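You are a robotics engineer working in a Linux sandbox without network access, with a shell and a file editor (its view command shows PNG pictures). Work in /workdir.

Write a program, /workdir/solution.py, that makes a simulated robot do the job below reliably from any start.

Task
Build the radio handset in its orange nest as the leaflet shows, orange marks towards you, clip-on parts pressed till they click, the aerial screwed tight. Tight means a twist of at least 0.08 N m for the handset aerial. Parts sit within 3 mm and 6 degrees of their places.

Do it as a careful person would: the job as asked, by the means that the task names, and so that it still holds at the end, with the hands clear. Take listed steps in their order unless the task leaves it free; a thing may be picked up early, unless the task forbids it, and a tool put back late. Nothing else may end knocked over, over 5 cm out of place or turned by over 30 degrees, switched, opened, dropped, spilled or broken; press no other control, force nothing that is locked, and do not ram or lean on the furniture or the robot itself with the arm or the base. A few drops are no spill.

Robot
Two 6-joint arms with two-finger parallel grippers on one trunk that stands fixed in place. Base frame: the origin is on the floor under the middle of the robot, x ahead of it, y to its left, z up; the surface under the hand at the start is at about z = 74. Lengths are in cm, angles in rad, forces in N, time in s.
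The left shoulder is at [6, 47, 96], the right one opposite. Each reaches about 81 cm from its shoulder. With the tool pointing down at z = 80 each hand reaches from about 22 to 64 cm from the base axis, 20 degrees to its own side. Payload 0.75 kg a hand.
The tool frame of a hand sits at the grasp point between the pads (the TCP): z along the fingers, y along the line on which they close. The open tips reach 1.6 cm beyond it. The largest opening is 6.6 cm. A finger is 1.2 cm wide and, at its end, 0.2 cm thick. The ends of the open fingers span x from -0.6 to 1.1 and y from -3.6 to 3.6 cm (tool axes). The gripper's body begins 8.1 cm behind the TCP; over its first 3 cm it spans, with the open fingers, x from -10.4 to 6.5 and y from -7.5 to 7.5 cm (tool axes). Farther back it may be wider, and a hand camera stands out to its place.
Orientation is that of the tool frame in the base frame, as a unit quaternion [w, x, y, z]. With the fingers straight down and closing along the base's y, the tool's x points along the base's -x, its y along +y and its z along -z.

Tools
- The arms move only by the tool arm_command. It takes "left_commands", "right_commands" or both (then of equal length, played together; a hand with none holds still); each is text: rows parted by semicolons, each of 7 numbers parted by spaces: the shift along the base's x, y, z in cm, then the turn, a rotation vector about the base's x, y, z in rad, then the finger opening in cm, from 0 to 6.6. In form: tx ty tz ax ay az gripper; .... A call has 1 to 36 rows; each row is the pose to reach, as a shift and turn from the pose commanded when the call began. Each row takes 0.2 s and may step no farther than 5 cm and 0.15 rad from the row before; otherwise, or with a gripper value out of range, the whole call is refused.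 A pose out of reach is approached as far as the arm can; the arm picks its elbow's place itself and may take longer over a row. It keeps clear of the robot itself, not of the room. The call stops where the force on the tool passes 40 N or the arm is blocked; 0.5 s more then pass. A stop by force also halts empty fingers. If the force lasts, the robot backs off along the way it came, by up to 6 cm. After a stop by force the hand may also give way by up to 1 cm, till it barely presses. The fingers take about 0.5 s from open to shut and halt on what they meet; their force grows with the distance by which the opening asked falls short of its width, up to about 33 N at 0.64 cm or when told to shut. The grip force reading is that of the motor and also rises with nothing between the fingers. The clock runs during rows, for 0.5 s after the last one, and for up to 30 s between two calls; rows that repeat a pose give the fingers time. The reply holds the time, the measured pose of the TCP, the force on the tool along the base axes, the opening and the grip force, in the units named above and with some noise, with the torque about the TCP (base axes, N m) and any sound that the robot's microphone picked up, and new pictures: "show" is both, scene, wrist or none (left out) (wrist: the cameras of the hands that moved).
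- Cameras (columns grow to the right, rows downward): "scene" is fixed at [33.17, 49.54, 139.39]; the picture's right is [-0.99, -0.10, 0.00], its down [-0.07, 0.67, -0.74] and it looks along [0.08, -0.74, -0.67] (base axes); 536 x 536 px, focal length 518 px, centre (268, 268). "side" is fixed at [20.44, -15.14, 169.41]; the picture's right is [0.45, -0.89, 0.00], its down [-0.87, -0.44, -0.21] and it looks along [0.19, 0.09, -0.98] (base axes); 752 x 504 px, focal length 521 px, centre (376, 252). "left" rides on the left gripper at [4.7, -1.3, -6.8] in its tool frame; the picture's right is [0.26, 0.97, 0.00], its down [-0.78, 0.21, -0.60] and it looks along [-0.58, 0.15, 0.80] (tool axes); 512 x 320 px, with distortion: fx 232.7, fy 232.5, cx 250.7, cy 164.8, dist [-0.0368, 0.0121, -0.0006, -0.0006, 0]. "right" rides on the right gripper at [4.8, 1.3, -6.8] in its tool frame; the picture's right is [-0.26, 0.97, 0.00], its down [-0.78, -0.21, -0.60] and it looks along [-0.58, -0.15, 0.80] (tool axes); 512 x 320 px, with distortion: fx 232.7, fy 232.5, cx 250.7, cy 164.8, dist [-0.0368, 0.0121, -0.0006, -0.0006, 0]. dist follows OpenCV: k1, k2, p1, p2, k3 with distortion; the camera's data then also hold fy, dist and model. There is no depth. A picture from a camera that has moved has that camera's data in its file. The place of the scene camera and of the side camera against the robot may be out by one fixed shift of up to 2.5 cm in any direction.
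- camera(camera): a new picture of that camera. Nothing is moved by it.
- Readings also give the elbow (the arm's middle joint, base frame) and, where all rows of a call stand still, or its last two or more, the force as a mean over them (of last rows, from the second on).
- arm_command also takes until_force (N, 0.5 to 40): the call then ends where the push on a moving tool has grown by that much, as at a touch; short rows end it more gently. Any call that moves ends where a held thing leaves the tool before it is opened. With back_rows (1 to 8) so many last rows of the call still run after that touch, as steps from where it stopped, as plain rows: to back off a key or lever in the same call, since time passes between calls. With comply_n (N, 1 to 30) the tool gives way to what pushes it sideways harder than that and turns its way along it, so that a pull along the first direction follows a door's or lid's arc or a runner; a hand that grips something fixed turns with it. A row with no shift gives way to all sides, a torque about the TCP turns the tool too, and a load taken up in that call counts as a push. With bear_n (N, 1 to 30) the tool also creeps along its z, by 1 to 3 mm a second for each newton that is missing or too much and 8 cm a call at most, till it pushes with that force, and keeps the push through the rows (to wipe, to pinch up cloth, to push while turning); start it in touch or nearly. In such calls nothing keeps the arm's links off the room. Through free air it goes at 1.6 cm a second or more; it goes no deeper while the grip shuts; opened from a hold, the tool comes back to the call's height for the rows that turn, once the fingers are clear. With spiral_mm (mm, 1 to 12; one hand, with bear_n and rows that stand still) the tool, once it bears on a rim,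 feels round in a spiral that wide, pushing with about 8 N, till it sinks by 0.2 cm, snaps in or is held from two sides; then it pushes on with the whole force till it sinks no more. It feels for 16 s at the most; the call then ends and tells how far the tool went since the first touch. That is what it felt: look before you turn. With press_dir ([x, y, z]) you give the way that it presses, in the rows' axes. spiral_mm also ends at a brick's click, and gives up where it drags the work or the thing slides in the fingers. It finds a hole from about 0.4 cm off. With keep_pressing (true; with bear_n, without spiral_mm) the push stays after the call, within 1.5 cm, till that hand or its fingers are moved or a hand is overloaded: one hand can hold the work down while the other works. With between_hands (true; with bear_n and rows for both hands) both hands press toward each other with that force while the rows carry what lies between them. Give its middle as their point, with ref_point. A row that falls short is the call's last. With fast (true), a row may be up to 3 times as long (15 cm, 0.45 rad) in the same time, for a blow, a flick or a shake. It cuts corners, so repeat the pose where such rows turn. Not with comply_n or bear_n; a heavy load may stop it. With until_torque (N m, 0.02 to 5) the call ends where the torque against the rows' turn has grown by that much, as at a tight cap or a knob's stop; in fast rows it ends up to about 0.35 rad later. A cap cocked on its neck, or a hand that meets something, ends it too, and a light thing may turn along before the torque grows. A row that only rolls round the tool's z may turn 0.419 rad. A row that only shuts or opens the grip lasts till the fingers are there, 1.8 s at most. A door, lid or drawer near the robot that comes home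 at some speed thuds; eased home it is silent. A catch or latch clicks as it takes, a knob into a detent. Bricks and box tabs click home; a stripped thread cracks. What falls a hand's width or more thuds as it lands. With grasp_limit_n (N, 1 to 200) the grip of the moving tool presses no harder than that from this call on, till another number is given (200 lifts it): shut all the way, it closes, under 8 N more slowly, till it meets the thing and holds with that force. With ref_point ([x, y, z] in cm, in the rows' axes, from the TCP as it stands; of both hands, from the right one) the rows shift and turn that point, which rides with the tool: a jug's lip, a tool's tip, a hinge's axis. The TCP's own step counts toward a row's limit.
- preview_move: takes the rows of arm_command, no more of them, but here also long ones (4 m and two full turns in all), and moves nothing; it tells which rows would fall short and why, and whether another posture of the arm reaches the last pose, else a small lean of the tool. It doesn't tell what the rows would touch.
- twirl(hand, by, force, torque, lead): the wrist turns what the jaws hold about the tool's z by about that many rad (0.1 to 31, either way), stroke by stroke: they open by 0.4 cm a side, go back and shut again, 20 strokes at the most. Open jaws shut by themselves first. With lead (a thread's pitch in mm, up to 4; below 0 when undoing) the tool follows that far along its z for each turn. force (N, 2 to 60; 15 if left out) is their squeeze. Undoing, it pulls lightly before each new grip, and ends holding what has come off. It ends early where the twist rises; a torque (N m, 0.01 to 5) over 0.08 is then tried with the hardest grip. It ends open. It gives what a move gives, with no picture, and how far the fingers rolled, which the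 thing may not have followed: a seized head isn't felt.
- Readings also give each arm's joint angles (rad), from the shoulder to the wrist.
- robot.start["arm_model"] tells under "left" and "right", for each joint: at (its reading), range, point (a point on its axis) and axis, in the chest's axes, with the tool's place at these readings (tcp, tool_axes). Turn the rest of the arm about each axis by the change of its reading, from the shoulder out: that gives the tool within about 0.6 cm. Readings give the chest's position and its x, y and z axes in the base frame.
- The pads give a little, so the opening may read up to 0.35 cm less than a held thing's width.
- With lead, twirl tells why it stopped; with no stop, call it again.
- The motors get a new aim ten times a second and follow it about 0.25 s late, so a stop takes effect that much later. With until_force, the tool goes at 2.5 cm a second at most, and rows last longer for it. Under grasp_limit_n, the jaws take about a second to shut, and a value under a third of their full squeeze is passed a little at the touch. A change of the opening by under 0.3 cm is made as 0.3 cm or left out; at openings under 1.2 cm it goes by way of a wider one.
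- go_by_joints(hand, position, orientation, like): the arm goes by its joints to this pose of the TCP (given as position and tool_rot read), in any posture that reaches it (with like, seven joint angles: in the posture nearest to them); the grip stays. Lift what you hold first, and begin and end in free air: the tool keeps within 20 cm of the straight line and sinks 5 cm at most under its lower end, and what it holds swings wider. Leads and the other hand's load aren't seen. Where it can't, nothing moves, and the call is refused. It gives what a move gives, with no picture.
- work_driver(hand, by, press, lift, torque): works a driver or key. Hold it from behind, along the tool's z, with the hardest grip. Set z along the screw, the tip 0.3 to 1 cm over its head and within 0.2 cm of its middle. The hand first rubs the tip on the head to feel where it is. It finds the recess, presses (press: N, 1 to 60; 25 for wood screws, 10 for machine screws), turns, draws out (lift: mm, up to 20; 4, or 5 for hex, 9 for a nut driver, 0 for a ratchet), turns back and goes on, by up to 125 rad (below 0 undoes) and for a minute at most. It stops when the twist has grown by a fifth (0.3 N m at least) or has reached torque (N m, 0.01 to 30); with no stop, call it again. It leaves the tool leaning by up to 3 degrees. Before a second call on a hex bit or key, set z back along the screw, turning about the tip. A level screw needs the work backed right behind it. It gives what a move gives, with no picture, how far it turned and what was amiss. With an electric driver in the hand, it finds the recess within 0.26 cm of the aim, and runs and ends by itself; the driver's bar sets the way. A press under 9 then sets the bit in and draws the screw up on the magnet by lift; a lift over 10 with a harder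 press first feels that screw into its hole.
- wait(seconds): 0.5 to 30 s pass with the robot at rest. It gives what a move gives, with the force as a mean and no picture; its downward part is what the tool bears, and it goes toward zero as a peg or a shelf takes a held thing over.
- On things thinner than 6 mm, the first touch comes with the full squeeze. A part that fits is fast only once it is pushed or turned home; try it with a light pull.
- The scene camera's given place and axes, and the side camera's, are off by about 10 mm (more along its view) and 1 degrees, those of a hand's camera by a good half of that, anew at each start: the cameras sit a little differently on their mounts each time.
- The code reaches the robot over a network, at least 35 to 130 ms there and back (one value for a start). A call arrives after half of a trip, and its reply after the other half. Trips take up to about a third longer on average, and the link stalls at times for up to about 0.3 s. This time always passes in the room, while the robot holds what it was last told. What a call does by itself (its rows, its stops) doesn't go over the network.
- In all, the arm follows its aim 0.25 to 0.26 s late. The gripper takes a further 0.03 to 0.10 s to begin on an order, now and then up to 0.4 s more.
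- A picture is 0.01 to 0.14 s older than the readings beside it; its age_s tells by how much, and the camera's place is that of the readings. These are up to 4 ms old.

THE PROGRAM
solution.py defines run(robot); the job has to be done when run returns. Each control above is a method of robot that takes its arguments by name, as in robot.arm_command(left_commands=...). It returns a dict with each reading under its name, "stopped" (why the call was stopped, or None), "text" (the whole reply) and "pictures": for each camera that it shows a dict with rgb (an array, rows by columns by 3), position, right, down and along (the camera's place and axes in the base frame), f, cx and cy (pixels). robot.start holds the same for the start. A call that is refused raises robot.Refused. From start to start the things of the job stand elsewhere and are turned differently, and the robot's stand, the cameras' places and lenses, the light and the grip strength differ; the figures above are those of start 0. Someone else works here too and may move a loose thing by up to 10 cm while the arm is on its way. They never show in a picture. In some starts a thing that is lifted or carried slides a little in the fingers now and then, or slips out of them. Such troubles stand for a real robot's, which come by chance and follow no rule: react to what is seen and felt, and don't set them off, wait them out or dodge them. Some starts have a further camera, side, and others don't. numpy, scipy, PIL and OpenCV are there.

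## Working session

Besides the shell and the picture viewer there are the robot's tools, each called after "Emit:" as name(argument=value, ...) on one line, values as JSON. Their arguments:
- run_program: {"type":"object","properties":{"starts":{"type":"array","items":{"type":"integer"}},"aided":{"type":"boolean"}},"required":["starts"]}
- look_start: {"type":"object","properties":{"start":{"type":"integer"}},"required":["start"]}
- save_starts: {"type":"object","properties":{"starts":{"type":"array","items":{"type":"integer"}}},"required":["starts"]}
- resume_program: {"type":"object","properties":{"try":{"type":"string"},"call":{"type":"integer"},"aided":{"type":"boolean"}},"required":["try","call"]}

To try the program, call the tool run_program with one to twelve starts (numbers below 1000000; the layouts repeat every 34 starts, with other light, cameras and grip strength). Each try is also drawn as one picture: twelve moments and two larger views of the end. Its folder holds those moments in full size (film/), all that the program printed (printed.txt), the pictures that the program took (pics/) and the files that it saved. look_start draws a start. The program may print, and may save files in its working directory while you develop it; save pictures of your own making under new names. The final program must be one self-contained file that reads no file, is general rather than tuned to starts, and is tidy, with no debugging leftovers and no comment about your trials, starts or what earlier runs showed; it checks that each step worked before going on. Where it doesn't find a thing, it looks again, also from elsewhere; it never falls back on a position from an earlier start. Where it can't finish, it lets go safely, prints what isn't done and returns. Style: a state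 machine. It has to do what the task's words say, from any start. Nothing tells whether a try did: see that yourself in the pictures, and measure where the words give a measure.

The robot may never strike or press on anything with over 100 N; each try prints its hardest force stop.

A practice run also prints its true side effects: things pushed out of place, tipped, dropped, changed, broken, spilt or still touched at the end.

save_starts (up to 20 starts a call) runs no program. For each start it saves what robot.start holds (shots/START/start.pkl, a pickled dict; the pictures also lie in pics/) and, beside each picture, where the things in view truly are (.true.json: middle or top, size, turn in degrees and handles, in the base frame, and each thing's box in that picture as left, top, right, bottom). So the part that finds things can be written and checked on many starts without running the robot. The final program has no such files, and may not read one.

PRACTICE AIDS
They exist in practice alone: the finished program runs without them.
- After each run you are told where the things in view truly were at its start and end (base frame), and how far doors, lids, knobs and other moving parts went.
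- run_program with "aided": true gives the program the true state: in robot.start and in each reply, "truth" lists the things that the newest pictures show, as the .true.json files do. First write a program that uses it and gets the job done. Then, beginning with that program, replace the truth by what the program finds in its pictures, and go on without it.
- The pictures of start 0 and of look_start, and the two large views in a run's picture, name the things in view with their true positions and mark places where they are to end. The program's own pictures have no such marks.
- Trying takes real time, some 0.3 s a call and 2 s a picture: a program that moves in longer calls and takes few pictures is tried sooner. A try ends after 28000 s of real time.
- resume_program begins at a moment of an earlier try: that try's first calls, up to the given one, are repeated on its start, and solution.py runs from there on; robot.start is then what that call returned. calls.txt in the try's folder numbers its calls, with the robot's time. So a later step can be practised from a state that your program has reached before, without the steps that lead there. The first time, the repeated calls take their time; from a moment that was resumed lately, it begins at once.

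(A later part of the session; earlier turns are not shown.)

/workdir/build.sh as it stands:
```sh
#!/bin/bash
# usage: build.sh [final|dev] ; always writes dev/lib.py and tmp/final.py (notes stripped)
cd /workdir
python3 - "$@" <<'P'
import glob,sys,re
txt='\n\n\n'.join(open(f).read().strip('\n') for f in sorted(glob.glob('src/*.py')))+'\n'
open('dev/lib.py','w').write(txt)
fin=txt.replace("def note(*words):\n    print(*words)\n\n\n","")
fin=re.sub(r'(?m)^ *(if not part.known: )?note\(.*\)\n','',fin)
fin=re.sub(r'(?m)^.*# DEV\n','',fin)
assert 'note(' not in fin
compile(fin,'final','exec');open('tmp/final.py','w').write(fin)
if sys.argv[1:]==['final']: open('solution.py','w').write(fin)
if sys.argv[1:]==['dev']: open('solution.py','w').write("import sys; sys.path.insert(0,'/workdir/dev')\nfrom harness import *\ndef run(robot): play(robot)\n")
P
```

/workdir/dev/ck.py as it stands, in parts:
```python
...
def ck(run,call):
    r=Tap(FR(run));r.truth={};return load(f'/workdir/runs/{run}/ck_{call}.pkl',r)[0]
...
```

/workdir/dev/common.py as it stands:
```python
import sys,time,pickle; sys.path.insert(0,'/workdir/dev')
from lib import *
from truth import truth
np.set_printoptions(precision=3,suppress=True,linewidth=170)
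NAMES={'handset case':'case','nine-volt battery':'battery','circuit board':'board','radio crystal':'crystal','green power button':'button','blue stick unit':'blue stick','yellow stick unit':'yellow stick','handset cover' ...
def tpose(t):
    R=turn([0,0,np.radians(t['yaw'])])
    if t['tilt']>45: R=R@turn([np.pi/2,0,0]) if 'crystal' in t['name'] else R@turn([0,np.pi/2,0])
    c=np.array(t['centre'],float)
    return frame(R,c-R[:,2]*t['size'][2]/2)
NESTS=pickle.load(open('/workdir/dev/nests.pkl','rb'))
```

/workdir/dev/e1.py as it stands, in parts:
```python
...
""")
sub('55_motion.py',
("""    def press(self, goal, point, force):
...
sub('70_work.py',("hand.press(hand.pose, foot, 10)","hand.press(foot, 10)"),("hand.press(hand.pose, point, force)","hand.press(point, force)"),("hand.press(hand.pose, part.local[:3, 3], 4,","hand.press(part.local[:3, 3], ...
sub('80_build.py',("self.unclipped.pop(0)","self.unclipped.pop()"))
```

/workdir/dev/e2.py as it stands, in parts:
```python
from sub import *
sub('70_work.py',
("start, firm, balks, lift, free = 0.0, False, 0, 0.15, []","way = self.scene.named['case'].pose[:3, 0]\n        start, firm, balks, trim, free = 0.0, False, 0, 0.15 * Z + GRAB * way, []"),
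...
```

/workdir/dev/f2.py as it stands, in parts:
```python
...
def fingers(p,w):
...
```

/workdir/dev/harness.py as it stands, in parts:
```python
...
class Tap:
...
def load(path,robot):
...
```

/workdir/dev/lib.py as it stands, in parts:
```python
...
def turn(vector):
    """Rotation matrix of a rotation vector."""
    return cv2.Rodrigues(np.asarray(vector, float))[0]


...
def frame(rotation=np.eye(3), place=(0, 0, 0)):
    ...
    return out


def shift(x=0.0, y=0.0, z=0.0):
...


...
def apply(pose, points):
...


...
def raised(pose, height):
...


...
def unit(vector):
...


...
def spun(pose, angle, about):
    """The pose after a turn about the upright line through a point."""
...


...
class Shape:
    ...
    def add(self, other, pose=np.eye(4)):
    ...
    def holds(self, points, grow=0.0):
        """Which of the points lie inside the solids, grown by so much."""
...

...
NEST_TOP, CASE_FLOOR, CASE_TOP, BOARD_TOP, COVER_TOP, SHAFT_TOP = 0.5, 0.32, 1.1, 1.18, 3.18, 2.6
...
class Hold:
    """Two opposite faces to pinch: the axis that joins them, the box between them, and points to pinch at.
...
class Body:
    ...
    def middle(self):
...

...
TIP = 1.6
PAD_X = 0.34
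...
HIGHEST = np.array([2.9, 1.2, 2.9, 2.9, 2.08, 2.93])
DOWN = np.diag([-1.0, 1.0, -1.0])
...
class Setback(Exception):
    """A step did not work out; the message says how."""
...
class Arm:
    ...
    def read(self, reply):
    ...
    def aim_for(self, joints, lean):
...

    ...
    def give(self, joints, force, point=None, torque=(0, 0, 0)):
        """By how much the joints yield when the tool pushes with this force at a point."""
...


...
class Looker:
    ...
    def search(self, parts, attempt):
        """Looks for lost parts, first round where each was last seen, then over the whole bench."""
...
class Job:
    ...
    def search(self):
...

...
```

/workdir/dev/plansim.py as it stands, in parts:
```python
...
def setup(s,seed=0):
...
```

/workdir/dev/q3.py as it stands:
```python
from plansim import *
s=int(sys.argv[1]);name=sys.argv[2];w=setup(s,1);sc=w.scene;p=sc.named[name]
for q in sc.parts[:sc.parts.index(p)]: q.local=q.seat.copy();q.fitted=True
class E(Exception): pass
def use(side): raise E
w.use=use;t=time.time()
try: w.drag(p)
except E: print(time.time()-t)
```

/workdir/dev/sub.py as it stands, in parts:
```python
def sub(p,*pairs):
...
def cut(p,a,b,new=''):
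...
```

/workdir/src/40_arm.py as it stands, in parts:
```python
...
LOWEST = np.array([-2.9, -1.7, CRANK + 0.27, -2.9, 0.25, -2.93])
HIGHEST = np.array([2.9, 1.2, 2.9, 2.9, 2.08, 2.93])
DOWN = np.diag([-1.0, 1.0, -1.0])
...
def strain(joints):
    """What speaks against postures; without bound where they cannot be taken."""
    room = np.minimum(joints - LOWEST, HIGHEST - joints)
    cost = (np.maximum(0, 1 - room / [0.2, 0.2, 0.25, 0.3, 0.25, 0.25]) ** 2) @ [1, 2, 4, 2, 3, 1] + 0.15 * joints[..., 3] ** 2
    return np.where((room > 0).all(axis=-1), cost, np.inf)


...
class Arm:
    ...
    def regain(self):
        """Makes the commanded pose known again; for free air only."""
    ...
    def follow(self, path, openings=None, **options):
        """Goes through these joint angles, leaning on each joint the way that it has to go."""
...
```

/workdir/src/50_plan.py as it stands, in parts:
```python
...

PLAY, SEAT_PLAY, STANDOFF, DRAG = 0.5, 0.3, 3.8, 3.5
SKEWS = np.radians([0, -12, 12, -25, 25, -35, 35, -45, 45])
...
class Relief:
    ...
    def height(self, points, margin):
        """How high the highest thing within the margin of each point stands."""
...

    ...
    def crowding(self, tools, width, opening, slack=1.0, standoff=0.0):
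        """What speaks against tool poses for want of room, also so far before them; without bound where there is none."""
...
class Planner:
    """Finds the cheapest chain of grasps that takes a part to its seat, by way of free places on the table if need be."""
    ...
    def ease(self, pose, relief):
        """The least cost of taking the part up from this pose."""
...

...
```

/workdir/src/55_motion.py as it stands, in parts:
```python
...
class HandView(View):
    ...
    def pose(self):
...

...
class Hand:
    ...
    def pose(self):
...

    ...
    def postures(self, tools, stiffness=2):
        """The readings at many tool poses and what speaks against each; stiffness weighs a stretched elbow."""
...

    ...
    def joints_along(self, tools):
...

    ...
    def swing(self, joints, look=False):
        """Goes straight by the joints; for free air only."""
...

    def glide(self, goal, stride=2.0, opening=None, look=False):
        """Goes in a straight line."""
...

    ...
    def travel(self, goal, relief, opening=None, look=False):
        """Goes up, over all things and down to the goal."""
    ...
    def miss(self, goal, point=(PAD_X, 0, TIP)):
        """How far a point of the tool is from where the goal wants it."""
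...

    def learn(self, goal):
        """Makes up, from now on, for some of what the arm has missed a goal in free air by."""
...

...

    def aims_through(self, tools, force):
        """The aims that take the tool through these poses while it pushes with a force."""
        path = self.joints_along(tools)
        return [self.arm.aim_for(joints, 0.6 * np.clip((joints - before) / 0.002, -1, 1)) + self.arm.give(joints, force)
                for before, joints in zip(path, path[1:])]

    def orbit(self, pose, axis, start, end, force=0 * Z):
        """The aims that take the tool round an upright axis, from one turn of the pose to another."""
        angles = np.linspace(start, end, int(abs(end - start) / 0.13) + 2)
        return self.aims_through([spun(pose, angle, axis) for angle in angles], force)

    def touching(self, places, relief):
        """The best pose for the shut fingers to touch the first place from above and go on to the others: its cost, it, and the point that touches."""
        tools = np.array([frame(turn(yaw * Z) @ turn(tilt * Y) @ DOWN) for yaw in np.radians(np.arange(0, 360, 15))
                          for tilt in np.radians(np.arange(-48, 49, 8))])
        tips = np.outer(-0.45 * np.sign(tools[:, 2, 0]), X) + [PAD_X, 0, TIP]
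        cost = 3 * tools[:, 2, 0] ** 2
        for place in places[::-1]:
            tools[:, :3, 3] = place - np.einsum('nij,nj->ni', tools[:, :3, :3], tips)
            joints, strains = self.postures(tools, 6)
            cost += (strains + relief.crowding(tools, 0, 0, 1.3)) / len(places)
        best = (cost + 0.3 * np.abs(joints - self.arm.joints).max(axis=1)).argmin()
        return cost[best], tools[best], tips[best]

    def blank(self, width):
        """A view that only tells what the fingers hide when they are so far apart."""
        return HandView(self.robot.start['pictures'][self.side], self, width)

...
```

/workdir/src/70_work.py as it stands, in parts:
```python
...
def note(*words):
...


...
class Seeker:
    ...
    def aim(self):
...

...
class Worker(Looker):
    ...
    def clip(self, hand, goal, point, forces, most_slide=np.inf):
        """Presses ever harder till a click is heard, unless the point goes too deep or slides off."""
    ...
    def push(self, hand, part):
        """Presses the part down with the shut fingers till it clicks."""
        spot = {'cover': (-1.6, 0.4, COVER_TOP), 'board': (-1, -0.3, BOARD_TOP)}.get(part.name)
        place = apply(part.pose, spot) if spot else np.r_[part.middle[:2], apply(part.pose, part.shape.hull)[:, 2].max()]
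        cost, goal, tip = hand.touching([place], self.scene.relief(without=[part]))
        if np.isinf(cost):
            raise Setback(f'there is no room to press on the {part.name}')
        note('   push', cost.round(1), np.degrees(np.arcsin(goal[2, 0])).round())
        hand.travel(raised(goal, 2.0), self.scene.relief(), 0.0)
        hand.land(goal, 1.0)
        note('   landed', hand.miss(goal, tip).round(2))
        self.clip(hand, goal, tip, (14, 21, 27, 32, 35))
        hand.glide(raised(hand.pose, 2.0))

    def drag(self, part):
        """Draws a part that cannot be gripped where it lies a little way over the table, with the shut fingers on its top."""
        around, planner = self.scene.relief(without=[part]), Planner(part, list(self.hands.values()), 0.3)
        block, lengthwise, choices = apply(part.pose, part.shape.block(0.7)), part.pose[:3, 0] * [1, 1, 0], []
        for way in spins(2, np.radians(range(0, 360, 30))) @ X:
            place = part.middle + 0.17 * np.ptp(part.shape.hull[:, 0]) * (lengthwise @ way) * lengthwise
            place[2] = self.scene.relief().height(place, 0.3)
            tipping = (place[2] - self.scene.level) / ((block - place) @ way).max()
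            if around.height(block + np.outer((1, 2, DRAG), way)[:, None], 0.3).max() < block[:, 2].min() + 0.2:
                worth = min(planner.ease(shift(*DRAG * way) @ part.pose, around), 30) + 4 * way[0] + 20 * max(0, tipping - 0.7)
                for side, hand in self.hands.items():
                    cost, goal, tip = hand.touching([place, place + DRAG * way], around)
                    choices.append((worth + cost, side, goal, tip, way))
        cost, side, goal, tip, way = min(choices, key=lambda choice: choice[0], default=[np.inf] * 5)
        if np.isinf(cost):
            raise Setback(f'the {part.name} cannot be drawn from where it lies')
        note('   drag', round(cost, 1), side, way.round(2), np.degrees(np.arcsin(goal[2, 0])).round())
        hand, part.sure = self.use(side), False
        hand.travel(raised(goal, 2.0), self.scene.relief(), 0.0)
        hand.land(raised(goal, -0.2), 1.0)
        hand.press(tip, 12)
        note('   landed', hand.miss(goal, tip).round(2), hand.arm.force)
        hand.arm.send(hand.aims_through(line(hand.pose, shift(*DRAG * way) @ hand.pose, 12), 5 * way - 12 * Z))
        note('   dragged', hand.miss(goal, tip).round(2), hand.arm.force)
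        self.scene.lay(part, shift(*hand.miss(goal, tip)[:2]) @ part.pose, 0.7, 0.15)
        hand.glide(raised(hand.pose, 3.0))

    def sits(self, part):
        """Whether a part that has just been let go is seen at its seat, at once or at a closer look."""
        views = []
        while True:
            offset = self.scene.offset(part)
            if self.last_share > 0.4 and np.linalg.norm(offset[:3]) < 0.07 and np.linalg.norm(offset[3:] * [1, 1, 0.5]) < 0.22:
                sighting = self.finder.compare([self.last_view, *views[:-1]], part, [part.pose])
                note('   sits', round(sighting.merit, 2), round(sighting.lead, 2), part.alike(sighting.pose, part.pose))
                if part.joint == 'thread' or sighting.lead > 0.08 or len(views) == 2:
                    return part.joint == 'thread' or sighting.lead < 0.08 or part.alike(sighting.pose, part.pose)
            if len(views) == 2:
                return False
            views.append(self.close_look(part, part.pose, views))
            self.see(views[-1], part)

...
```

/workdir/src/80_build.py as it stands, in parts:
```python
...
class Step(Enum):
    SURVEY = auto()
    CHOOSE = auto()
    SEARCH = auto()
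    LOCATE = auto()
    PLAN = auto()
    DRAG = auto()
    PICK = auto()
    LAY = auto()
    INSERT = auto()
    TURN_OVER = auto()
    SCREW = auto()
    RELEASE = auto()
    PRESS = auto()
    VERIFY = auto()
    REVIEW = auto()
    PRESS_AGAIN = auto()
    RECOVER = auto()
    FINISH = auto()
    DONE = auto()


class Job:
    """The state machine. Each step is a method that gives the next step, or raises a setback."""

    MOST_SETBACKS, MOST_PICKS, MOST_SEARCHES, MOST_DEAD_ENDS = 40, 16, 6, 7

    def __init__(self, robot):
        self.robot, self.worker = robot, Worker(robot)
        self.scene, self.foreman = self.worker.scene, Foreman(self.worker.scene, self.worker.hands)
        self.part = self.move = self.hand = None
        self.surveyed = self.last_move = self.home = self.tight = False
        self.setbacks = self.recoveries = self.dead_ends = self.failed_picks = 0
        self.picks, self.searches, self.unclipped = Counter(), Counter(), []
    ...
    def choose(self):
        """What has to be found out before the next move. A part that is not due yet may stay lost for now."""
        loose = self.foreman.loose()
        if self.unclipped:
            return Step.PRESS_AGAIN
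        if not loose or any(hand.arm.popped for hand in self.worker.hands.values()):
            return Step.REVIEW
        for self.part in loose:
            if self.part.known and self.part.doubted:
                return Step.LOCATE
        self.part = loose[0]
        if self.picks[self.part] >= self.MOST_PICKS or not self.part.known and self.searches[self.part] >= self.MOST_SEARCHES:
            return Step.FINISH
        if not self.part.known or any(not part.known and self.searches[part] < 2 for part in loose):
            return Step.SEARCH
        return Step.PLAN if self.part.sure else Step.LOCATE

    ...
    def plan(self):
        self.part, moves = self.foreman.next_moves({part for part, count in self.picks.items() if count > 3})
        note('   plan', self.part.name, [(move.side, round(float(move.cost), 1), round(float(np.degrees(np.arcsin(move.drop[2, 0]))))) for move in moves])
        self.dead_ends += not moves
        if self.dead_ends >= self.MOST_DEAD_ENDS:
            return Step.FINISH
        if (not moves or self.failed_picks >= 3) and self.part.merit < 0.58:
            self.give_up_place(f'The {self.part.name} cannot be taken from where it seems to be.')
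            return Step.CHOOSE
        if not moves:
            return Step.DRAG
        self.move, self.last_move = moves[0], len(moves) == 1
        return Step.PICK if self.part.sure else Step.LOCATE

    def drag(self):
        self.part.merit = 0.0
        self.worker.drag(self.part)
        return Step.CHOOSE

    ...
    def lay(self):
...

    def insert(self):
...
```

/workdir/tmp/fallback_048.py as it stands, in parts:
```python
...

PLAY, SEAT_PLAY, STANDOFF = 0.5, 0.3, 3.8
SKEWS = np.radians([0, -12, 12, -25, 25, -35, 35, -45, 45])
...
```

```bash
cd /workdir; grep -v "\[v\|see " runs/051_start37/notes.txt | tail -22 | cut -c1-200; ls runs/051_start37 runs/051_start37/film; python3 - <<'P'
import re
t=open('/workdir/runs/051_start37/replies.txt').read()
for b in t.split('\n# ')[20:]:
    print(b.split('\n')[0][:30], *[re.search(k+r': (.*)',b).group(1) if re.search(k+r': (.*)',b) else '' for k in ('left_position','left_wrist_force','left_joint angles','left_width')])
P
```

```text
   inspect cover 0.84 0.86 0.41 [ 0.03 -0.01  0.    0.01  0.02 -0.16]
DRAG cover [63.8, 1.1, 76.0] -79.0 0
   drag 5.8 left [-0.87  0.5   0.  ] 48.0
   landed [ 0.   -0.05 -0.04] [ 6.  -4.2 11.4]
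   dragged [-4.87  1.76 -3.13] [ 9.8 -7.  -2. ]
   inspect cover 0.2 0.81 0.51 [ 0.11 -0.06 -0.12  3.01  5.86 -0.45]
AFTER cover [64.8, 1.4, 76.0] -86.0 0 [64.639  0.811 76.375]
   inspect cover 0.83 0.88 0.41 [-0.   -0.   -0.    0.03  0.   -0.02]
DRAG cover [64.8, 1.4, 76.0] -86.0 0
   drag 10.7 left [-0.87  0.5   0.  ] -48.0
   landed [-0.03 -0.08 -0.06] [ 1.5 -0.4 11.2]
   dragged [-4.4   2.56 -2.88] [ 1.7 -1.1  2.1]
   inspect cover 0.26 0.6 0.06 [-0.   -0.   -0.02  2.89  4.41 -0.21]
   inspect cover 0.2 0.78 0.3 [ 0.    0.01 -0.02  2.76  4.55 -0.2 ]
AFTER cover [65.0, 1.4, 76.0] -87.0 0 [64.949  0.891 76.357]
   inspect cover 0.84 0.78 0.3 [ 0.    0.    0.   -0.04  0.01 -0.03]
DRAG cover [65.0, 1.4, 76.0] -87.0 0
   drag 10.9 left [-0.87  0.5   0.  ] -48.0
   landed [-0.15  0.15 -0.19] [ 2.7 -1.2 11.1]
   dragged [-4.73  2.48 -3.26] [ 7.8 -4.9  2.7]
   inspect cover 0.27 0.73 0.16 [ 0.    0.   -0.14  2.88  5.96 -0.11]
AFTER cover [66.4, 1.3, 76.0] -96.0 0 [66.309  0.776 76.376]
runs/051_start37:
bat.txt
calls.txt
ck_21.pkl
ck_29.pkl
ck_38.pkl
film
film.png
notes.txt
pics
printed.txt
replies.txt
solution.py
start.pkl
v006.pkl
v007.pkl
v009.pkl
v011.pkl
v012.pkl
v013.pkl
v014.pkl
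v015.pkl
v017.pkl
v018.pkl
v019.pkl
v020.pkl
v021.pkl
v028.pkl
v029.pkl
v035.pkl
v037.pkl
v038.pkl
v045.pkl

runs/051_start37/film:
00_0s.png
01_18s.png
02_34s.png
03_50s.png
04_65s.png
05_76s.png
06_117s.png
07_139s.png
08_158s.png
09_180s.png
10_208s.png
11_221s.png
21 arm_command {'show': 'wrist [59.56, 2.82, 87.22] [1.1, -0.6, 3.9] [0.784, 0.983, 0.0, 0.771, -0.478, 0.801, -2.381] 6.59
22 arm_command {}  [61.61, 2.84, 85.95] [-15.0, 9.0, 1.7] [0.609, 1.03, 0.0, 0.73, 0.353, 0.709, 1.508] 0.0
23 arm_command {}  [62.4, 3.01, 80.1] [-11.5, 5.9, 4.0] [0.572, 1.134, 0.0, 0.756, 0.621, 0.579, 2.18] 0.0
24 arm_command {}  [62.49, 2.97, 78.06] [-13.3, 6.7, 6.2] [0.572, 1.178, 0.0, 0.742, 0.658, 0.552, 2.14] 0.0
25 arm_command {}  [62.44, 2.99, 77.97] [6.0, -4.2, 11.4] [0.572, 1.178, 0.0, 0.747, 0.665, 0.548, 2.128] 0.0
26 arm_command {}  [57.55, 4.75, 74.99] [9.8, -7.0, -2.0] [0.586, 1.051, 0.0, 1.096, 0.887, 0.443, 1.864] 0.0
27 arm_command {}  [57.54, 4.8, 77.76] [10.2, -6.3, -7.2] [0.586, 0.991, 0.0, 1.112, 0.813, 0.475, 1.948] 0.0
28 arm_command {'show': 'wrist [57.29, 6.9, 86.66] [12.6, -7.2, -3.9] [0.572, 0.798, 0.0, 1.133, 0.511, 0.653, 2.347] 6.57
29 arm_command {'show': 'wrist [60.53, 4.29, 86.64] [-11.6, 9.8, 1.1] [0.641, 0.888, 0.0, 0.995, 0.173, 0.51, 2.525] 6.57
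30 arm_command {}  [63.81, 2.39, 80.84] [-11.9, 11.8, 4.0] [0.695, 1.14, 0.0, 0.731, -0.314, 0.463, 0.309] 0.0
31 arm_command {}  [63.81, 2.09, 79.08] [-1.9, 3.0, 3.2] [0.696, 1.18, 0.0, 0.719, -0.325, 0.424, 0.321] 0.0
32 arm_command {}  [63.67, 2.19, 78.8] [1.5, -0.4, 11.2] [0.696, 1.176, 0.0, 0.731, -0.33, 0.415, 0.328] 0.0
33 arm_command {}  [59.34, 4.7, 76.05] [1.7, -1.1, 2.1] [0.712, 1.035, 0.0, 1.094, -0.538, 0.283, 0.559] 0.0
34 arm_command {}  [59.29, 4.79, 78.8] [11.4, -9.5, -6.8] [0.712, 0.974, 0.0, 1.115, -0.478, 0.321, 0.494] 0.0
35 arm_command {'show': 'wrist [56.79, 7.46, 86.62] [-0.4, -0.1, -4.0] [0.531, 0.831, 0.0, 1.066, 0.616, 0.812, 1.337] 6.59
36 arm_command {}  [30.17, 43.68, 100.86] [5.3, -2.5, 1.2] [0.166, -0.361, 0.0, 2.112, -0.037, 1.398, -0.483] 6.59
37 arm_command {'show': 'wrist [30.08, 43.77, 100.85] [3.6, -2.0, 0.5] [0.164, -0.361, 0.0, 2.114, -0.038, 1.4, -0.483] 6.59
38 arm_command {'show': 'wrist [30.03, 43.81, 100.82] [3.0, -2.4, 0.3] [0.164, -0.363, 0.0, 2.115, -0.038, 1.4, -0.485] 6.59
39 arm_command {}  [30.01, 43.84, 100.81] [2.6, -0.3, -0.2] [0.162, -0.365, 0.0, 2.115, -0.038, 1.4, -0.485] 6.59
40 arm_command {}  [64.01, 2.48, 80.71] [-0.4, 0.3, 3.7] [0.623, 1.15, 0.0, 0.709, 0.253, 0.475, -0.426] 0.0
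41 arm_command {}  [64.02, 2.45, 78.72] [-14.4, 7.9, 5.1] [0.623, 1.19, 0.0, 0.698, 0.272, 0.443, -0.445] 0.0
42 arm_command {}  [63.89, 2.59, 78.58] [2.7, -1.2, 11.1] [0.623, 1.183, 0.0, 0.717, 0.272, 0.435, -0.449] 0.0
43 arm_command {}  [59.32, 4.82, 75.57] [7.8, -4.9, 2.7] [0.634, 1.047, 0.0, 1.077, 0.438, 0.297, -0.63] 0.0
44 arm_command {}  [59.23, 4.9, 78.31] [12.0, -6.5, -7.4] [0.634, 0.984, 0.0, 1.1, 0.377, 0.335, -0.564] 0.0
45 arm_command {'show': 'wrist [56.82, 7.37, 86.73] [2.1, -1.5, -3.9] [0.532, 0.827, 0.0, 1.07, 0.62, 0.803, 1.33] 6.59
```

View /workdir/runs/051_start37/film.png

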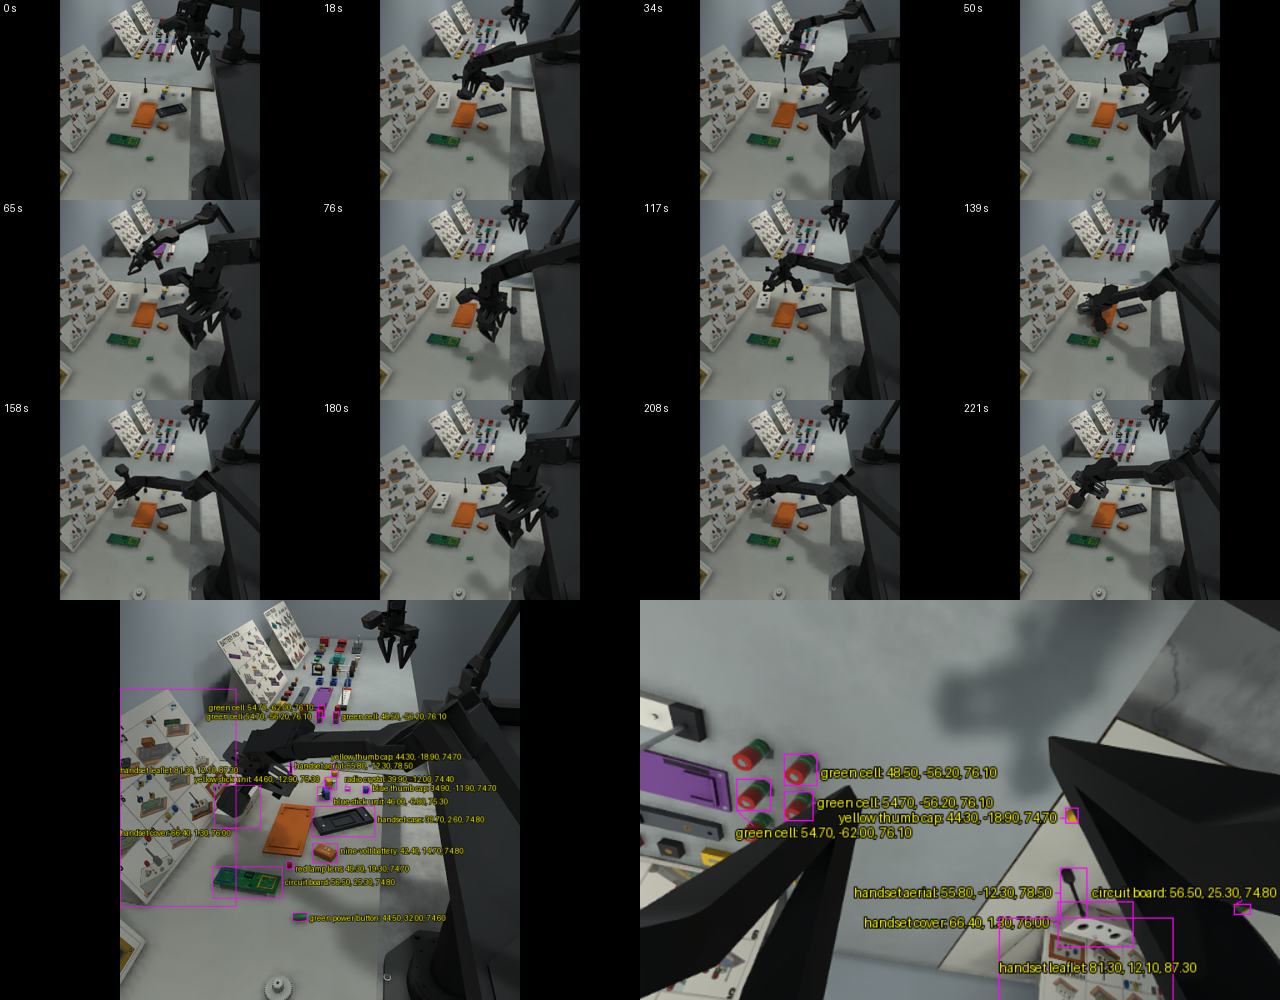

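```bash
cd /workdir/dev; export OPENBLAS_NUM_THREADS=1; cat > e3.py <<'P'
from sub import *
cut('70_work.py','''    def drag(self, part):''','''    def sits(self, part):''','''    def shove(self, part):
        """Pushes a part that cannot be gripped where it lies a little way over the table, with the shut fingers."""
        relief, around = self.scene.relief(), self.scene.relief(without=[part])
        planner, block, choices = Planner(part, list(self.hands.values()), 0.3), apply(part.pose, part.shape.block(0.7)), []
        for way in (side * axis * [1, 1, 0] for axis in part.pose[:3, :3].T for side in (-1, 1) if abs(axis[2]) < 0.75):
            way, base = unit(way), block[:, 2].min()
            if around.height(block + np.outer(np.linspace(1, SHOVE, 4), way)[:, None], 0.3).max() > base + 0.2:
                continue
            half, worth = np.ptp(block @ way) / 2, min(planner.ease(shift(*SHOVE * way) @ part.pose, around), 30) + 4 * way[0]
            place = (part.middle - half * way) * [1, 1, 0] + min(part.middle[2], base + 0.6 * half + 0.2) * Z
            for (side, hand), apart in product(self.hands.items(), (0.9, 1.8)):
                cost, goal, _ = hand.touching([(place - apart * way, relief), (place + SHOVE / 2 * way, around), (place + SHOVE * way, around)])
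                choices.append((worth + cost + apart, side, goal, way, apart))
        cost, side, goal, way, apart = min(choices, key=lambda choice: choice[0], default=[np.inf] * 5)
        if np.isinf(cost):
            raise Setback(f'the {part.name} cannot be pushed from where it lies')
        note('   shove', round(cost, 1), side, way.round(2), apart, np.degrees(np.arcsin(goal[2, 0])).round())
        hand, part.sure = self.use(side), False
        hand.travel(raised(goal, 1.5), relief, 0.0)
        hand.learn(raised(goal, 1.5))
        hand.glide(goal, hand.SLOW)
        note('   landed', hand.miss(goal).round(2), hand.arm.force)
        hand.glide(shift(*(apart + SHOVE - 0.5) * way) @ goal, hand.SLOW)
        note('   shoved', hand.miss(goal).round(2), hand.arm.force)
        self.scene.lay(part, shift(*SHOVE * way) @ part.pose, 0.7, 0.2)
        hand.glide(shift(*-apart * way) @ hand.pose, 1.0)
        hand.glide(raised(hand.pose, 3.0))

''')
sub('70_work.py',('hand.touching([place], self.scene.relief(without=[part]))','hand.touching([(place, self.scene.relief(without=[part]))])'))
cut('55_motion.py','''    def aims_through(self''','''    def blank(self''','''    def orbit(self, pose, axis, start, end, force=0 * Z):
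        """The aims that take the tool round an upright axis, from one turn of the pose to another, pushing with a force."""
        angles = np.linspace(start, end, int(abs(end - start) / 0.13) + 2)
        path = self.joints_along([spun(pose, angle, axis) for angle in angles])
        return [self.arm.aim_for(joints, 0.6 * np.clip((joints - before) / 0.002, -1, 1)) + self.arm.give(joints, force)
                for before, joints in zip(path, path[1:])]

    def touching(self, stations):
        """How best to hold the shut fingers to places, each in its relief: the cost, the pose at the first, and the point that touches."""
        tools = np.array([frame(turn(yaw * Z) @ turn(tilt * Y) @ DOWN) for yaw in np.radians(np.arange(0, 360, 15))
                          for tilt in np.radians(np.arange(-48, 49, 8))])
        tips = np.outer(-0.45 * np.sign(tools[:, 2, 0]), X) + [PAD_X, 0, TIP]
        cost = 3 * tools[:, 2, 0] ** 2
        for place, relief in stations[::-1]:
            tools[:, :3, 3] = place - np.einsum('nij,nj->ni', tools[:, :3, :3], tips)
            joints, strains = self.postures(tools, 6)
            cost += (strains + relief.crowding(tools, 0, 0, 1.3)) / len(stations)
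        best = (cost + 0.3 * np.abs(joints - self.arm.joints).max(axis=1)).argmin()
        return cost[best], tools[best], tips[best]

''')
sub('50_plan.py',('STANDOFF, DRAG = 0.5, 0.3, 3.8, 3.5','STANDOFF, SHOVE = 0.5, 0.3, 3.8, 4.0'))
sub('80_build.py',('    DRAG = auto()','    SHOVE = auto()'),('Step.DRAG','Step.SHOVE'),('def drag(self)','def shove(self)'),('worker.drag','worker.shove'))
P
python3 e3.py; cd ..; ./build.sh dev; cd dev; sed -i 's/w.drag/w.shove/' q3.py; for o in 0,0,0 0.8,0,0.3 1.3,0,0.3 2,0,0.3; do OFF=$o python3 q3.py 3 cover 2>&1 | tail -2 | head -1;  OFF=$o python3 q3.py 10 battery 2>&1 | tail -2 | head -1; done
```

```text
    raise Setback(f'the {part.name} cannot be pushed from where it lies')
    raise Setback(f'the {part.name} cannot be pushed from where it lies')
    raise Setback(f'the {part.name} cannot be pushed from where it lies')
    raise Setback(f'the {part.name} cannot be pushed from where it lies')
    raise Setback(f'the {part.name} cannot be pushed from where it lies')
    raise Setback(f'the {part.name} cannot be pushed from where it lies')
    raise Setback(f'the {part.name} cannot be pushed from where it lies')
    raise Setback(f'the {part.name} cannot be pushed from where it lies')
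```

```bash
cd /workdir/dev; export OPENBLAS_NUM_THREADS=1; cat > q4.py <<'P'
from plansim import *
s=int(sys.argv[1]);name=sys.argv[2];w=setup(s,1);sc=w.scene;part=p=sc.named[name]
for q in sc.parts[:sc.parts.index(p)]: q.local=q.seat.copy();q.fitted=True
relief, around = sc.relief(), sc.relief(without=[part])
planner, block = Planner(part, list(w.hands.values()), 0.3), apply(part.pose, part.shape.block(0.7))
for way in (side * axis * [1, 1, 0] for axis in part.pose[:3, :3].T for side in (-1, 1) if abs(axis[2]) < 0.75):
    way, base = unit(way), block[:, 2].min()
    H=around.height(block + np.outer(np.linspace(1, SHOVE, 4), way)[:, None], 0.3)
    half=np.ptp(block @ way) / 2
    place = (part.middle - half * way) * [1, 1, 0] + min(part.middle[2], base + 0.6 * half + 0.2) * Z
    print(way.round(2),(H.max()-base).round(1),(H>base+.2).mean().round(3),'ease',round(planner.ease(shift(*SHOVE * way) @ part.pose, around),1),place.round(1))
    for (side, hand), apart in product(w.hands.items(), (0.9, 1.8)):
        print('   ',side,apart,[round(hand.touching(st)[0],1) for st in ([(place - apart * way, relief)],[(place + SHOVE/2 * way, around)],[(place + SHOVE * way, around)])])
P
OFF=0.8,0,0.3 python3 q4.py 3 cover; OFF=0.8,0,0.3 python3 q4.py 10 battery
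```

```text
[-0.19  0.98 -0.  ] 0.0 0.0 ease 7.1 [65.9 -5.7 76.3]
    left 0.9 [np.float64(inf), np.float64(inf), np.float64(inf)]
    left 1.8 [np.float64(inf), np.float64(inf), np.float64(inf)]
    right 0.9 [np.float64(inf), np.float64(inf), np.float64(inf)]
    right 1.8 [np.float64(inf), np.float64(inf), np.float64(inf)]
[ 0.19 -0.98  0.  ] 4.4 0.031 ease inf [63.2  8.  76.3]
    left 0.9 [np.float64(2.8), np.float64(5.0), np.float64(inf)]
    left 1.8 [np.float64(1.9), np.float64(5.0), np.float64(inf)]
    right 0.9 [np.float64(inf), np.float64(inf), np.float64(inf)]
    right 1.8 [np.float64(inf), np.float64(inf), np.float64(inf)]
[-0.98 -0.19 -0.  ] 0.5 0.015 ease 7.0 [67.4  1.7 76.2]
    left 0.9 [np.float64(inf), np.float64(inf), np.float64(inf)]
    left 1.8 [np.float64(inf), np.float64(inf), np.float64(inf)]
    right 0.9 [np.float64(inf), np.float64(inf), np.float64(inf)]
    right 1.8 [np.float64(inf), np.float64(inf), np.float64(inf)]
[0.98 0.19 0.  ] 2.4 0.018 ease inf [61.7  0.6 76.2]
    left 0.9 [np.float64(inf), np.float64(inf), np.float64(inf)]
    left 1.8 [np.float64(inf), np.float64(inf), np.float64(inf)]
    right 0.9 [np.float64(4.9), np.float64(inf), np.float64(inf)]
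    right 1.8 [np.float64(3.7), np.float64(inf), np.float64(inf)]
[ 0.37 -0.93 -0.  ] 2.2 0.075 ease inf [64.  -1.3 75.1]
    left 0.9 [np.float64(inf), np.float64(inf), np.float64(inf)]
    left 1.8 [np.float64(inf), np.float64(inf), np.float64(inf)]
    right 0.9 [np.float64(inf), np.float64(inf), np.float64(inf)]
    right 1.8 [np.float64(inf), np.float64(inf), np.float64(inf)]
[-0.37  0.93  0.  ] 1.2 0.006 ease inf [65.8 -5.7 75.1]
    left 0.9 [np.float64(inf), np.float64(inf), np.float64(inf)]
    left 1.8 [np.float64(inf), np.float64(inf), np.float64(inf)]
    right 0.9 [np.float64(inf), np.float64(inf), np.float64(inf)]
    right 1.8 [np.float64(inf), np.float64(inf), np.float64(inf)]
[ 0.93  0.37 -0.  ] 3.4 0.188 ease inf [63.8 -3.9 75.1]
    left 0.9 [np.float64(inf), np.float64(inf), np.float64(inf)]
    left 1.8 [np.float64(inf), np.float64(inf), np.float64(inf)]
    right 0.9 [np.float64(inf), np.float64(inf), np.float64(inf)]
    right 1.8 [np.float64(inf), np.float64(inf), np.float64(inf)]
[-0.93 -0.37  0.  ] 1.4 0.088 ease inf [66.1 -3.  75.1]
    left 0.9 [np.float64(inf), np.float64(inf), np.float64(inf)]
    left 1.8 [np.float64(inf), np.float64(inf), np.float64(inf)]
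    right 0.9 [np.float64(inf), np.float64(inf), np.float64(inf)]
    right 1.8 [np.float64(inf), np.float64(inf), np.float64(inf)]
```

```bash
cd /workdir/dev; export OPENBLAS_NUM_THREADS=1; cat ck.py; cat > q5.py <<'P'
from plansim import *
from ck import ck
import glob,re
lib.note=lambda *a:None
runs=[d.split('/')[-1] for d in sorted(glob.glob('/workdir/runs/04[0-9]_*')+glob.glob('/workdir/runs/03[2-9]_*')) if os.path.exists(d+'/ck_0.pkl')]
cal=[];seen=set()
for r in runs:
    if r.split('_')[1] in seen: continue
    cs=sorted(int(re.findall(r'ck_(\d+)',f)[0]) for f in glob.glob(f'/workdir/runs/{r}/ck_*.pkl'))
    try: job=ck(r,[c for c in cs if c<70][-1])
    except Exception as e: continue
    T=job.robot.truth;d=[(np.array(T[p.name]['centre']),p.middle) for p in job.scene.parts if p.known and p.name in T and p.name not in('aerial','cover','board','case') and not p.fitted and p.carrier is job.scene.nest]
    d=[x for x in d if np.linalg.norm(x[0]-x[1])<2.5]
    if len(d)<5: continue
    seen.add(r.split('_')[1]);off=np.median([b-a for a,b in d],axis=0);off[2]=job.scene.level-74
    cal.append((r,off,{s:h.calibration for s,h in job.worker.hands.items()}))
pickle.dump(cal,open('cals.pkl','wb'));print(len(cal));print(np.array([c[1] for c in cal]).round(1).T)
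P
python3 q5.py; cat > q6.py <<'P'
from plansim import *
cal=pickle.load(open('cals.pkl','rb'));lib.HIGHEST[1]=float(sys.argv[1])
for a in sys.argv[2:]:
    s,name=a.split(':');out=[]
    for r,off,C in cal:
        os.environ['OFF']=','.join(map(str,off));w=setup(int(s),0);sc=w.scene;p=sc.named[name]
        for side,h in w.hands.items(): h.calibration=C[side]
        if name=='cover' and os.environ.get('END'): p.holds.append(Hold(1, ((-7, 7), (-2.9, 2.9), (0, COVER_TOP)), [(x,0,2.4) for x in(-6.2, 6.2)], 4.0, firm=False))
        rel=sc.relief(without=sc.parts)
        out.append(Planner(p,list(w.hands.values()),0.05).ease(p.pose,rel))
    print(a,sys.argv[1],np.round(out),flush=True)
P
(python3 q6.py 1.2 3:cover 10:battery 23:cover > ../tmp/a.txt &); python3 q6.py 1.225 3:cover 10:battery; END=1 python3 q6.py 1.225 3:cover; sleep 3; cat ../tmp/a.txt
```

```text
from harness import *
class FR:
    Refused=ValueError
    def __init__(s,run): s.start=pickle.load(open(f'/workdir/runs/{run}/start.pkl','rb'))
def ck(run,call):
    r=Tap(FR(run));r.truth={};return load(f'/workdir/runs/{run}/ck_{call}.pkl',r)[0]
lib.note=print
27
[[ 0.8 -0.3  0.3 -0.3 -0.1  0.3  0.1  0.1 -0.6 -0.3  0.4  0.4  0.1  0.9 -0.1 -0.1  0.5  0.8 -0.3  1.1 -0.6 -0.2 -0.3  0.1 -0.2 -0.9 -0.2]
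 [ 0.5  0.2  0.  -0.1 -0.4  0.   0.  -0.2 -0.3 -0.1 -0.1 -0.2 -0.3  0.3 -0.  -0.3 -0.3  0.   0.1 -0.1 -0.   0.1  0.3 -0.   0.  -0.2  0.3]
 [ 0.3  0.4  0.3  0.4  0.1  0.   0.3 -0.1  0.2  0.2  0.1  0.2  0.2  0.1  0.3  0.1  0.1  0.2  0.4  0.1  0.1  0.3 -0.1  0.2  0.1  0.4  0.2]]
3:cover 1.225 [16. 12. 16. 12. 12. 15. 12. 15. 12. 12. 15. 15. 15. 15. 12. 15. 15. inf 12. inf 12. 12. 12. 12. 12. 12. 12.]
10:battery 1.225 [inf  9. 10.  9.  9.  9.  9.  9.  9.  9.  9.  9.  9. 12.  9.  9.  9. 12.  9. 12.  9.  9.  9.  9.  9.  9.  9.]
3:cover 1.225 [16. 12. 16. 12. 12. 15. 12. 15. 12. 12. 15. 15. 15. 15. 12. 15. 15. inf 12. inf 12. 12. 12. 12. 12. 12. 12.]
3:cover 1.2 [inf 12. inf 16. 16. 16. 16. inf 12. 16. 16. inf 16. inf 15. inf inf inf 16. inf 13. 15. 12. 15. 12. 13. 12.]
10:battery 1.2 [inf 10. 12.  9.  9. 12. 12.  9.  9.  9. 12. 12.  9. inf 10.  9. 12. 12. 10. inf  9. 10.  9. 10.  9.  9. 10.]
23:cover 1.2 [12. 11. 12. 10. 11. 11. 11. 11. 10. 11. 11. 11. 10. 12. 11. 11. 11. 12. 11. 12. 10. 11. 11. 11. 11. 10. 11.]
```

```bash
cd /workdir/dev; export OPENBLAS_NUM_THREADS=1; cp ../src/70_work.py ../tmp/70_with_shove.py; cat > e3.py <<'P'
from sub import *
cut('70_work.py','''    def shove(self, part):''','''    def sits(self, part):''')
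sub('70_work.py',('hand.touching([(place, self.scene.relief(without=[part]))])','hand.touching(place, self.scene.relief(without=[part]))'))
cut('55_motion.py','''    def touching(self''','''    def blank(self''','''    def touching(self, place, relief):
        """How best to set the shut fingers on a place: the cost, the tool's pose, and the point of it that touches."""
        tools = np.array([frame(turn(yaw * Z) @ turn(tilt * Y) @ DOWN) for yaw in np.radians(np.arange(0, 360, 15))
                          for tilt in np.radians(np.arange(-40, 41, 8))])
        tips = np.outer(-0.45 * np.sign(tools[:, 2, 0]), X) + [PAD_X, 0, TIP]
        tools[:, :3, 3] = place - np.einsum('nij,nj->ni', tools[:, :3, :3], tips)
        joints, cost = self.postures(tools, 6)
        cost += 3 * tools[:, 2, 0] ** 2 + 0.3 * np.abs(joints - self.arm.joints).max(axis=1) + relief.crowding(tools, 0, 0, 1.3)
        return cost.min(), tools[cost.argmin()], tips[cost.argmin()]

''')
sub('50_plan.py',('STANDOFF, SHOVE = 0.5, 0.3, 3.8, 4.0','STANDOFF = 0.5, 0.3, 3.8'))
sub('80_build.py',('    SHOVE = auto()\n',''),('return Step.SHOVE','return Step.LOCATE'),('''    def shove(self):
        self.part.merit = 0.0
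        self.worker.shove(self.part)
        return Step.CHOOSE

''',''),('40, 16, 6, 7','40, 16, 6, 6'))
sub('40_arm.py',('[2.9, 1.2, 2.9,','[2.9, 1.225, 2.9,'),('''+ 0.15 * joints[..., 3] ** 2
''','''+ 0.15 * joints[..., 3] ** 2
    cost += 150 * np.maximum(0, 0.045 - room[..., 1])
'''))
P
python3 e3.py; cd ..; ./build.sh dev; cat > solution.py <<'P'
import sys; sys.path.insert(0,'/workdir/dev')
from harness import *
def run(robot):
    robot=Tap(robot);job=Job(robot);h=job.worker.hands['left'];a=h.arm;a.regain()
    q=a.joints.copy();q[4]=0.3;q[0]=0.6;h.swing(q)
    q=np.array([0.6,1.0,0.55,0,-0.3,q[5]]);h.swing(q)
    for v in (1.1,1.19,1.21,1.225,1.235,1.245,1.26):
        q[1]=v
        try: a.follow(np.linspace(a.joints,q,4)[1:])
        except Setback as e: note(e)
        note(v,a.aim.round(3),a.joints.round(3),[l for l in a.reply['text'].split('\n') if 'reach' in l or 'limit' in l])
P
```

```text
(no output)
```

Emit:
run_program(starts=[37], aided=true)

```text
start 37: the program ran to its end; ended at 17 s after 10 calls; force stops 0; side effects: none; picture: runs/052_start37/film.png
truly, at the start (base frame, cm): handset case middle [39.7, 2.6, 74.8], turned 30.0 degrees; nine-volt battery middle [42.4, 14.7, 74.8], turned -24.0 degrees; circuit board middle [56.5, 25.3, 74.8], turned 177.0 degrees; radio crystal middle [39.9, -12.0, 74.4], turned 89.0 degrees; green power button middle [44.5, 32.0, 74.6], turned 8.0 degrees; blue stick unit middle [46.0, -6.8, 75.3], turned 28.0 degrees; yellow stick unit middle [44.6, -12.9, 75.3], turned -149.0 degrees; handset cover middle [63.8, 1.1, 76.0], turned -79.0 degrees; handset aerial middle [55.8, -12.3, 78.5], turned -81.0 degrees; red lamp lens middle [49.3, 19.3, 74.7], turned -117.0 degrees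; blue thumb cap middle [34.9, -11.9, 74.7], turned -19.0 degrees; yellow thumb cap middle [44.3, -18.9, 74.7], turned -111.0 degrees
truly, at the end (base frame, cm): handset case middle [39.7, 2.6, 74.8], turned 30.0 degrees; nine-volt battery middle [42.4, 14.7, 74.8], turned -24.0 degrees; circuit board middle [56.5, 25.3, 74.8], turned 177.0 degrees; radio crystal middle [39.9, -12.0, 74.4], turned 89.0 degrees; green power button middle [44.5, 32.0, 74.6], turned 8.0 degrees; blue stick unit middle [46.0, -6.8, 75.3], turned 28.0 degrees; yellow stick unit middle [44.6, -12.9, 75.3], turned -149.0 degrees; handset cover middle [63.8, 1.1, 76.0], turned -79.0 degrees; handset aerial middle [55.8, -12.3, 78.5], turned -81.0 degrees; red lamp lens middle [49.3, 19.3, 74.7], turned -117.0 degrees; blue thumb cap middle [34.9, -11.9, 74.7], turned -19.0 degrees; yellow thumb cap middle [44.3, -18.9, 74.7], turned -111.0 degrees; handset leaflet middle [81.3, 12.1, 87.3], turned -95.0 degrees
```

```bash
cd /workdir; cat runs/052_start37/notes.txt | cut -c1-300
```

```text
1.1 [ 0.604  1.089  0.546  0.001 -0.308  0.872] [ 0.599  1.112  0.543 -0.002 -0.296  0.876] []
1.19 [ 0.604  1.179  0.546  0.001 -0.308  0.872] [ 0.599  1.188  0.558 -0.009 -0.305  0.878] []
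1.21 [ 0.604  1.199  0.53   0.002 -0.305  0.872] [ 0.6    1.212  0.549  0.005 -0.305  0.866] []
1.225 [ 0.604  1.214  0.54  -0.002 -0.305  0.88 ] [ 0.6    1.226  0.545  0.005 -0.303  0.874] []
1.235 [ 0.604  1.224  0.546 -0.002 -0.305  0.88 ] [ 0.6    1.233  0.558  0.007 -0.304  0.873] []
1.245 [ 0.603  1.234  0.53  -0.002 -0.305  0.88 ] [ 0.6    1.232  0.568  0.007 -0.309  0.873] []
the left arm was stopped: out of reach
1.26 [ 0.6    1.206  0.571 -0.002 -0.33   0.885] [ 0.6    1.234  0.582 -0.002 -0.323  0.885] ['left hand out of reach, approached as far as the arm can: row 3 (row 3: joint 2 at its end (1 is at the shoulder); short by 0.6 cm and 0.0 rad)']
```

```bash
cd /workdir; ./build.sh dev
```

```text
(no output)
```

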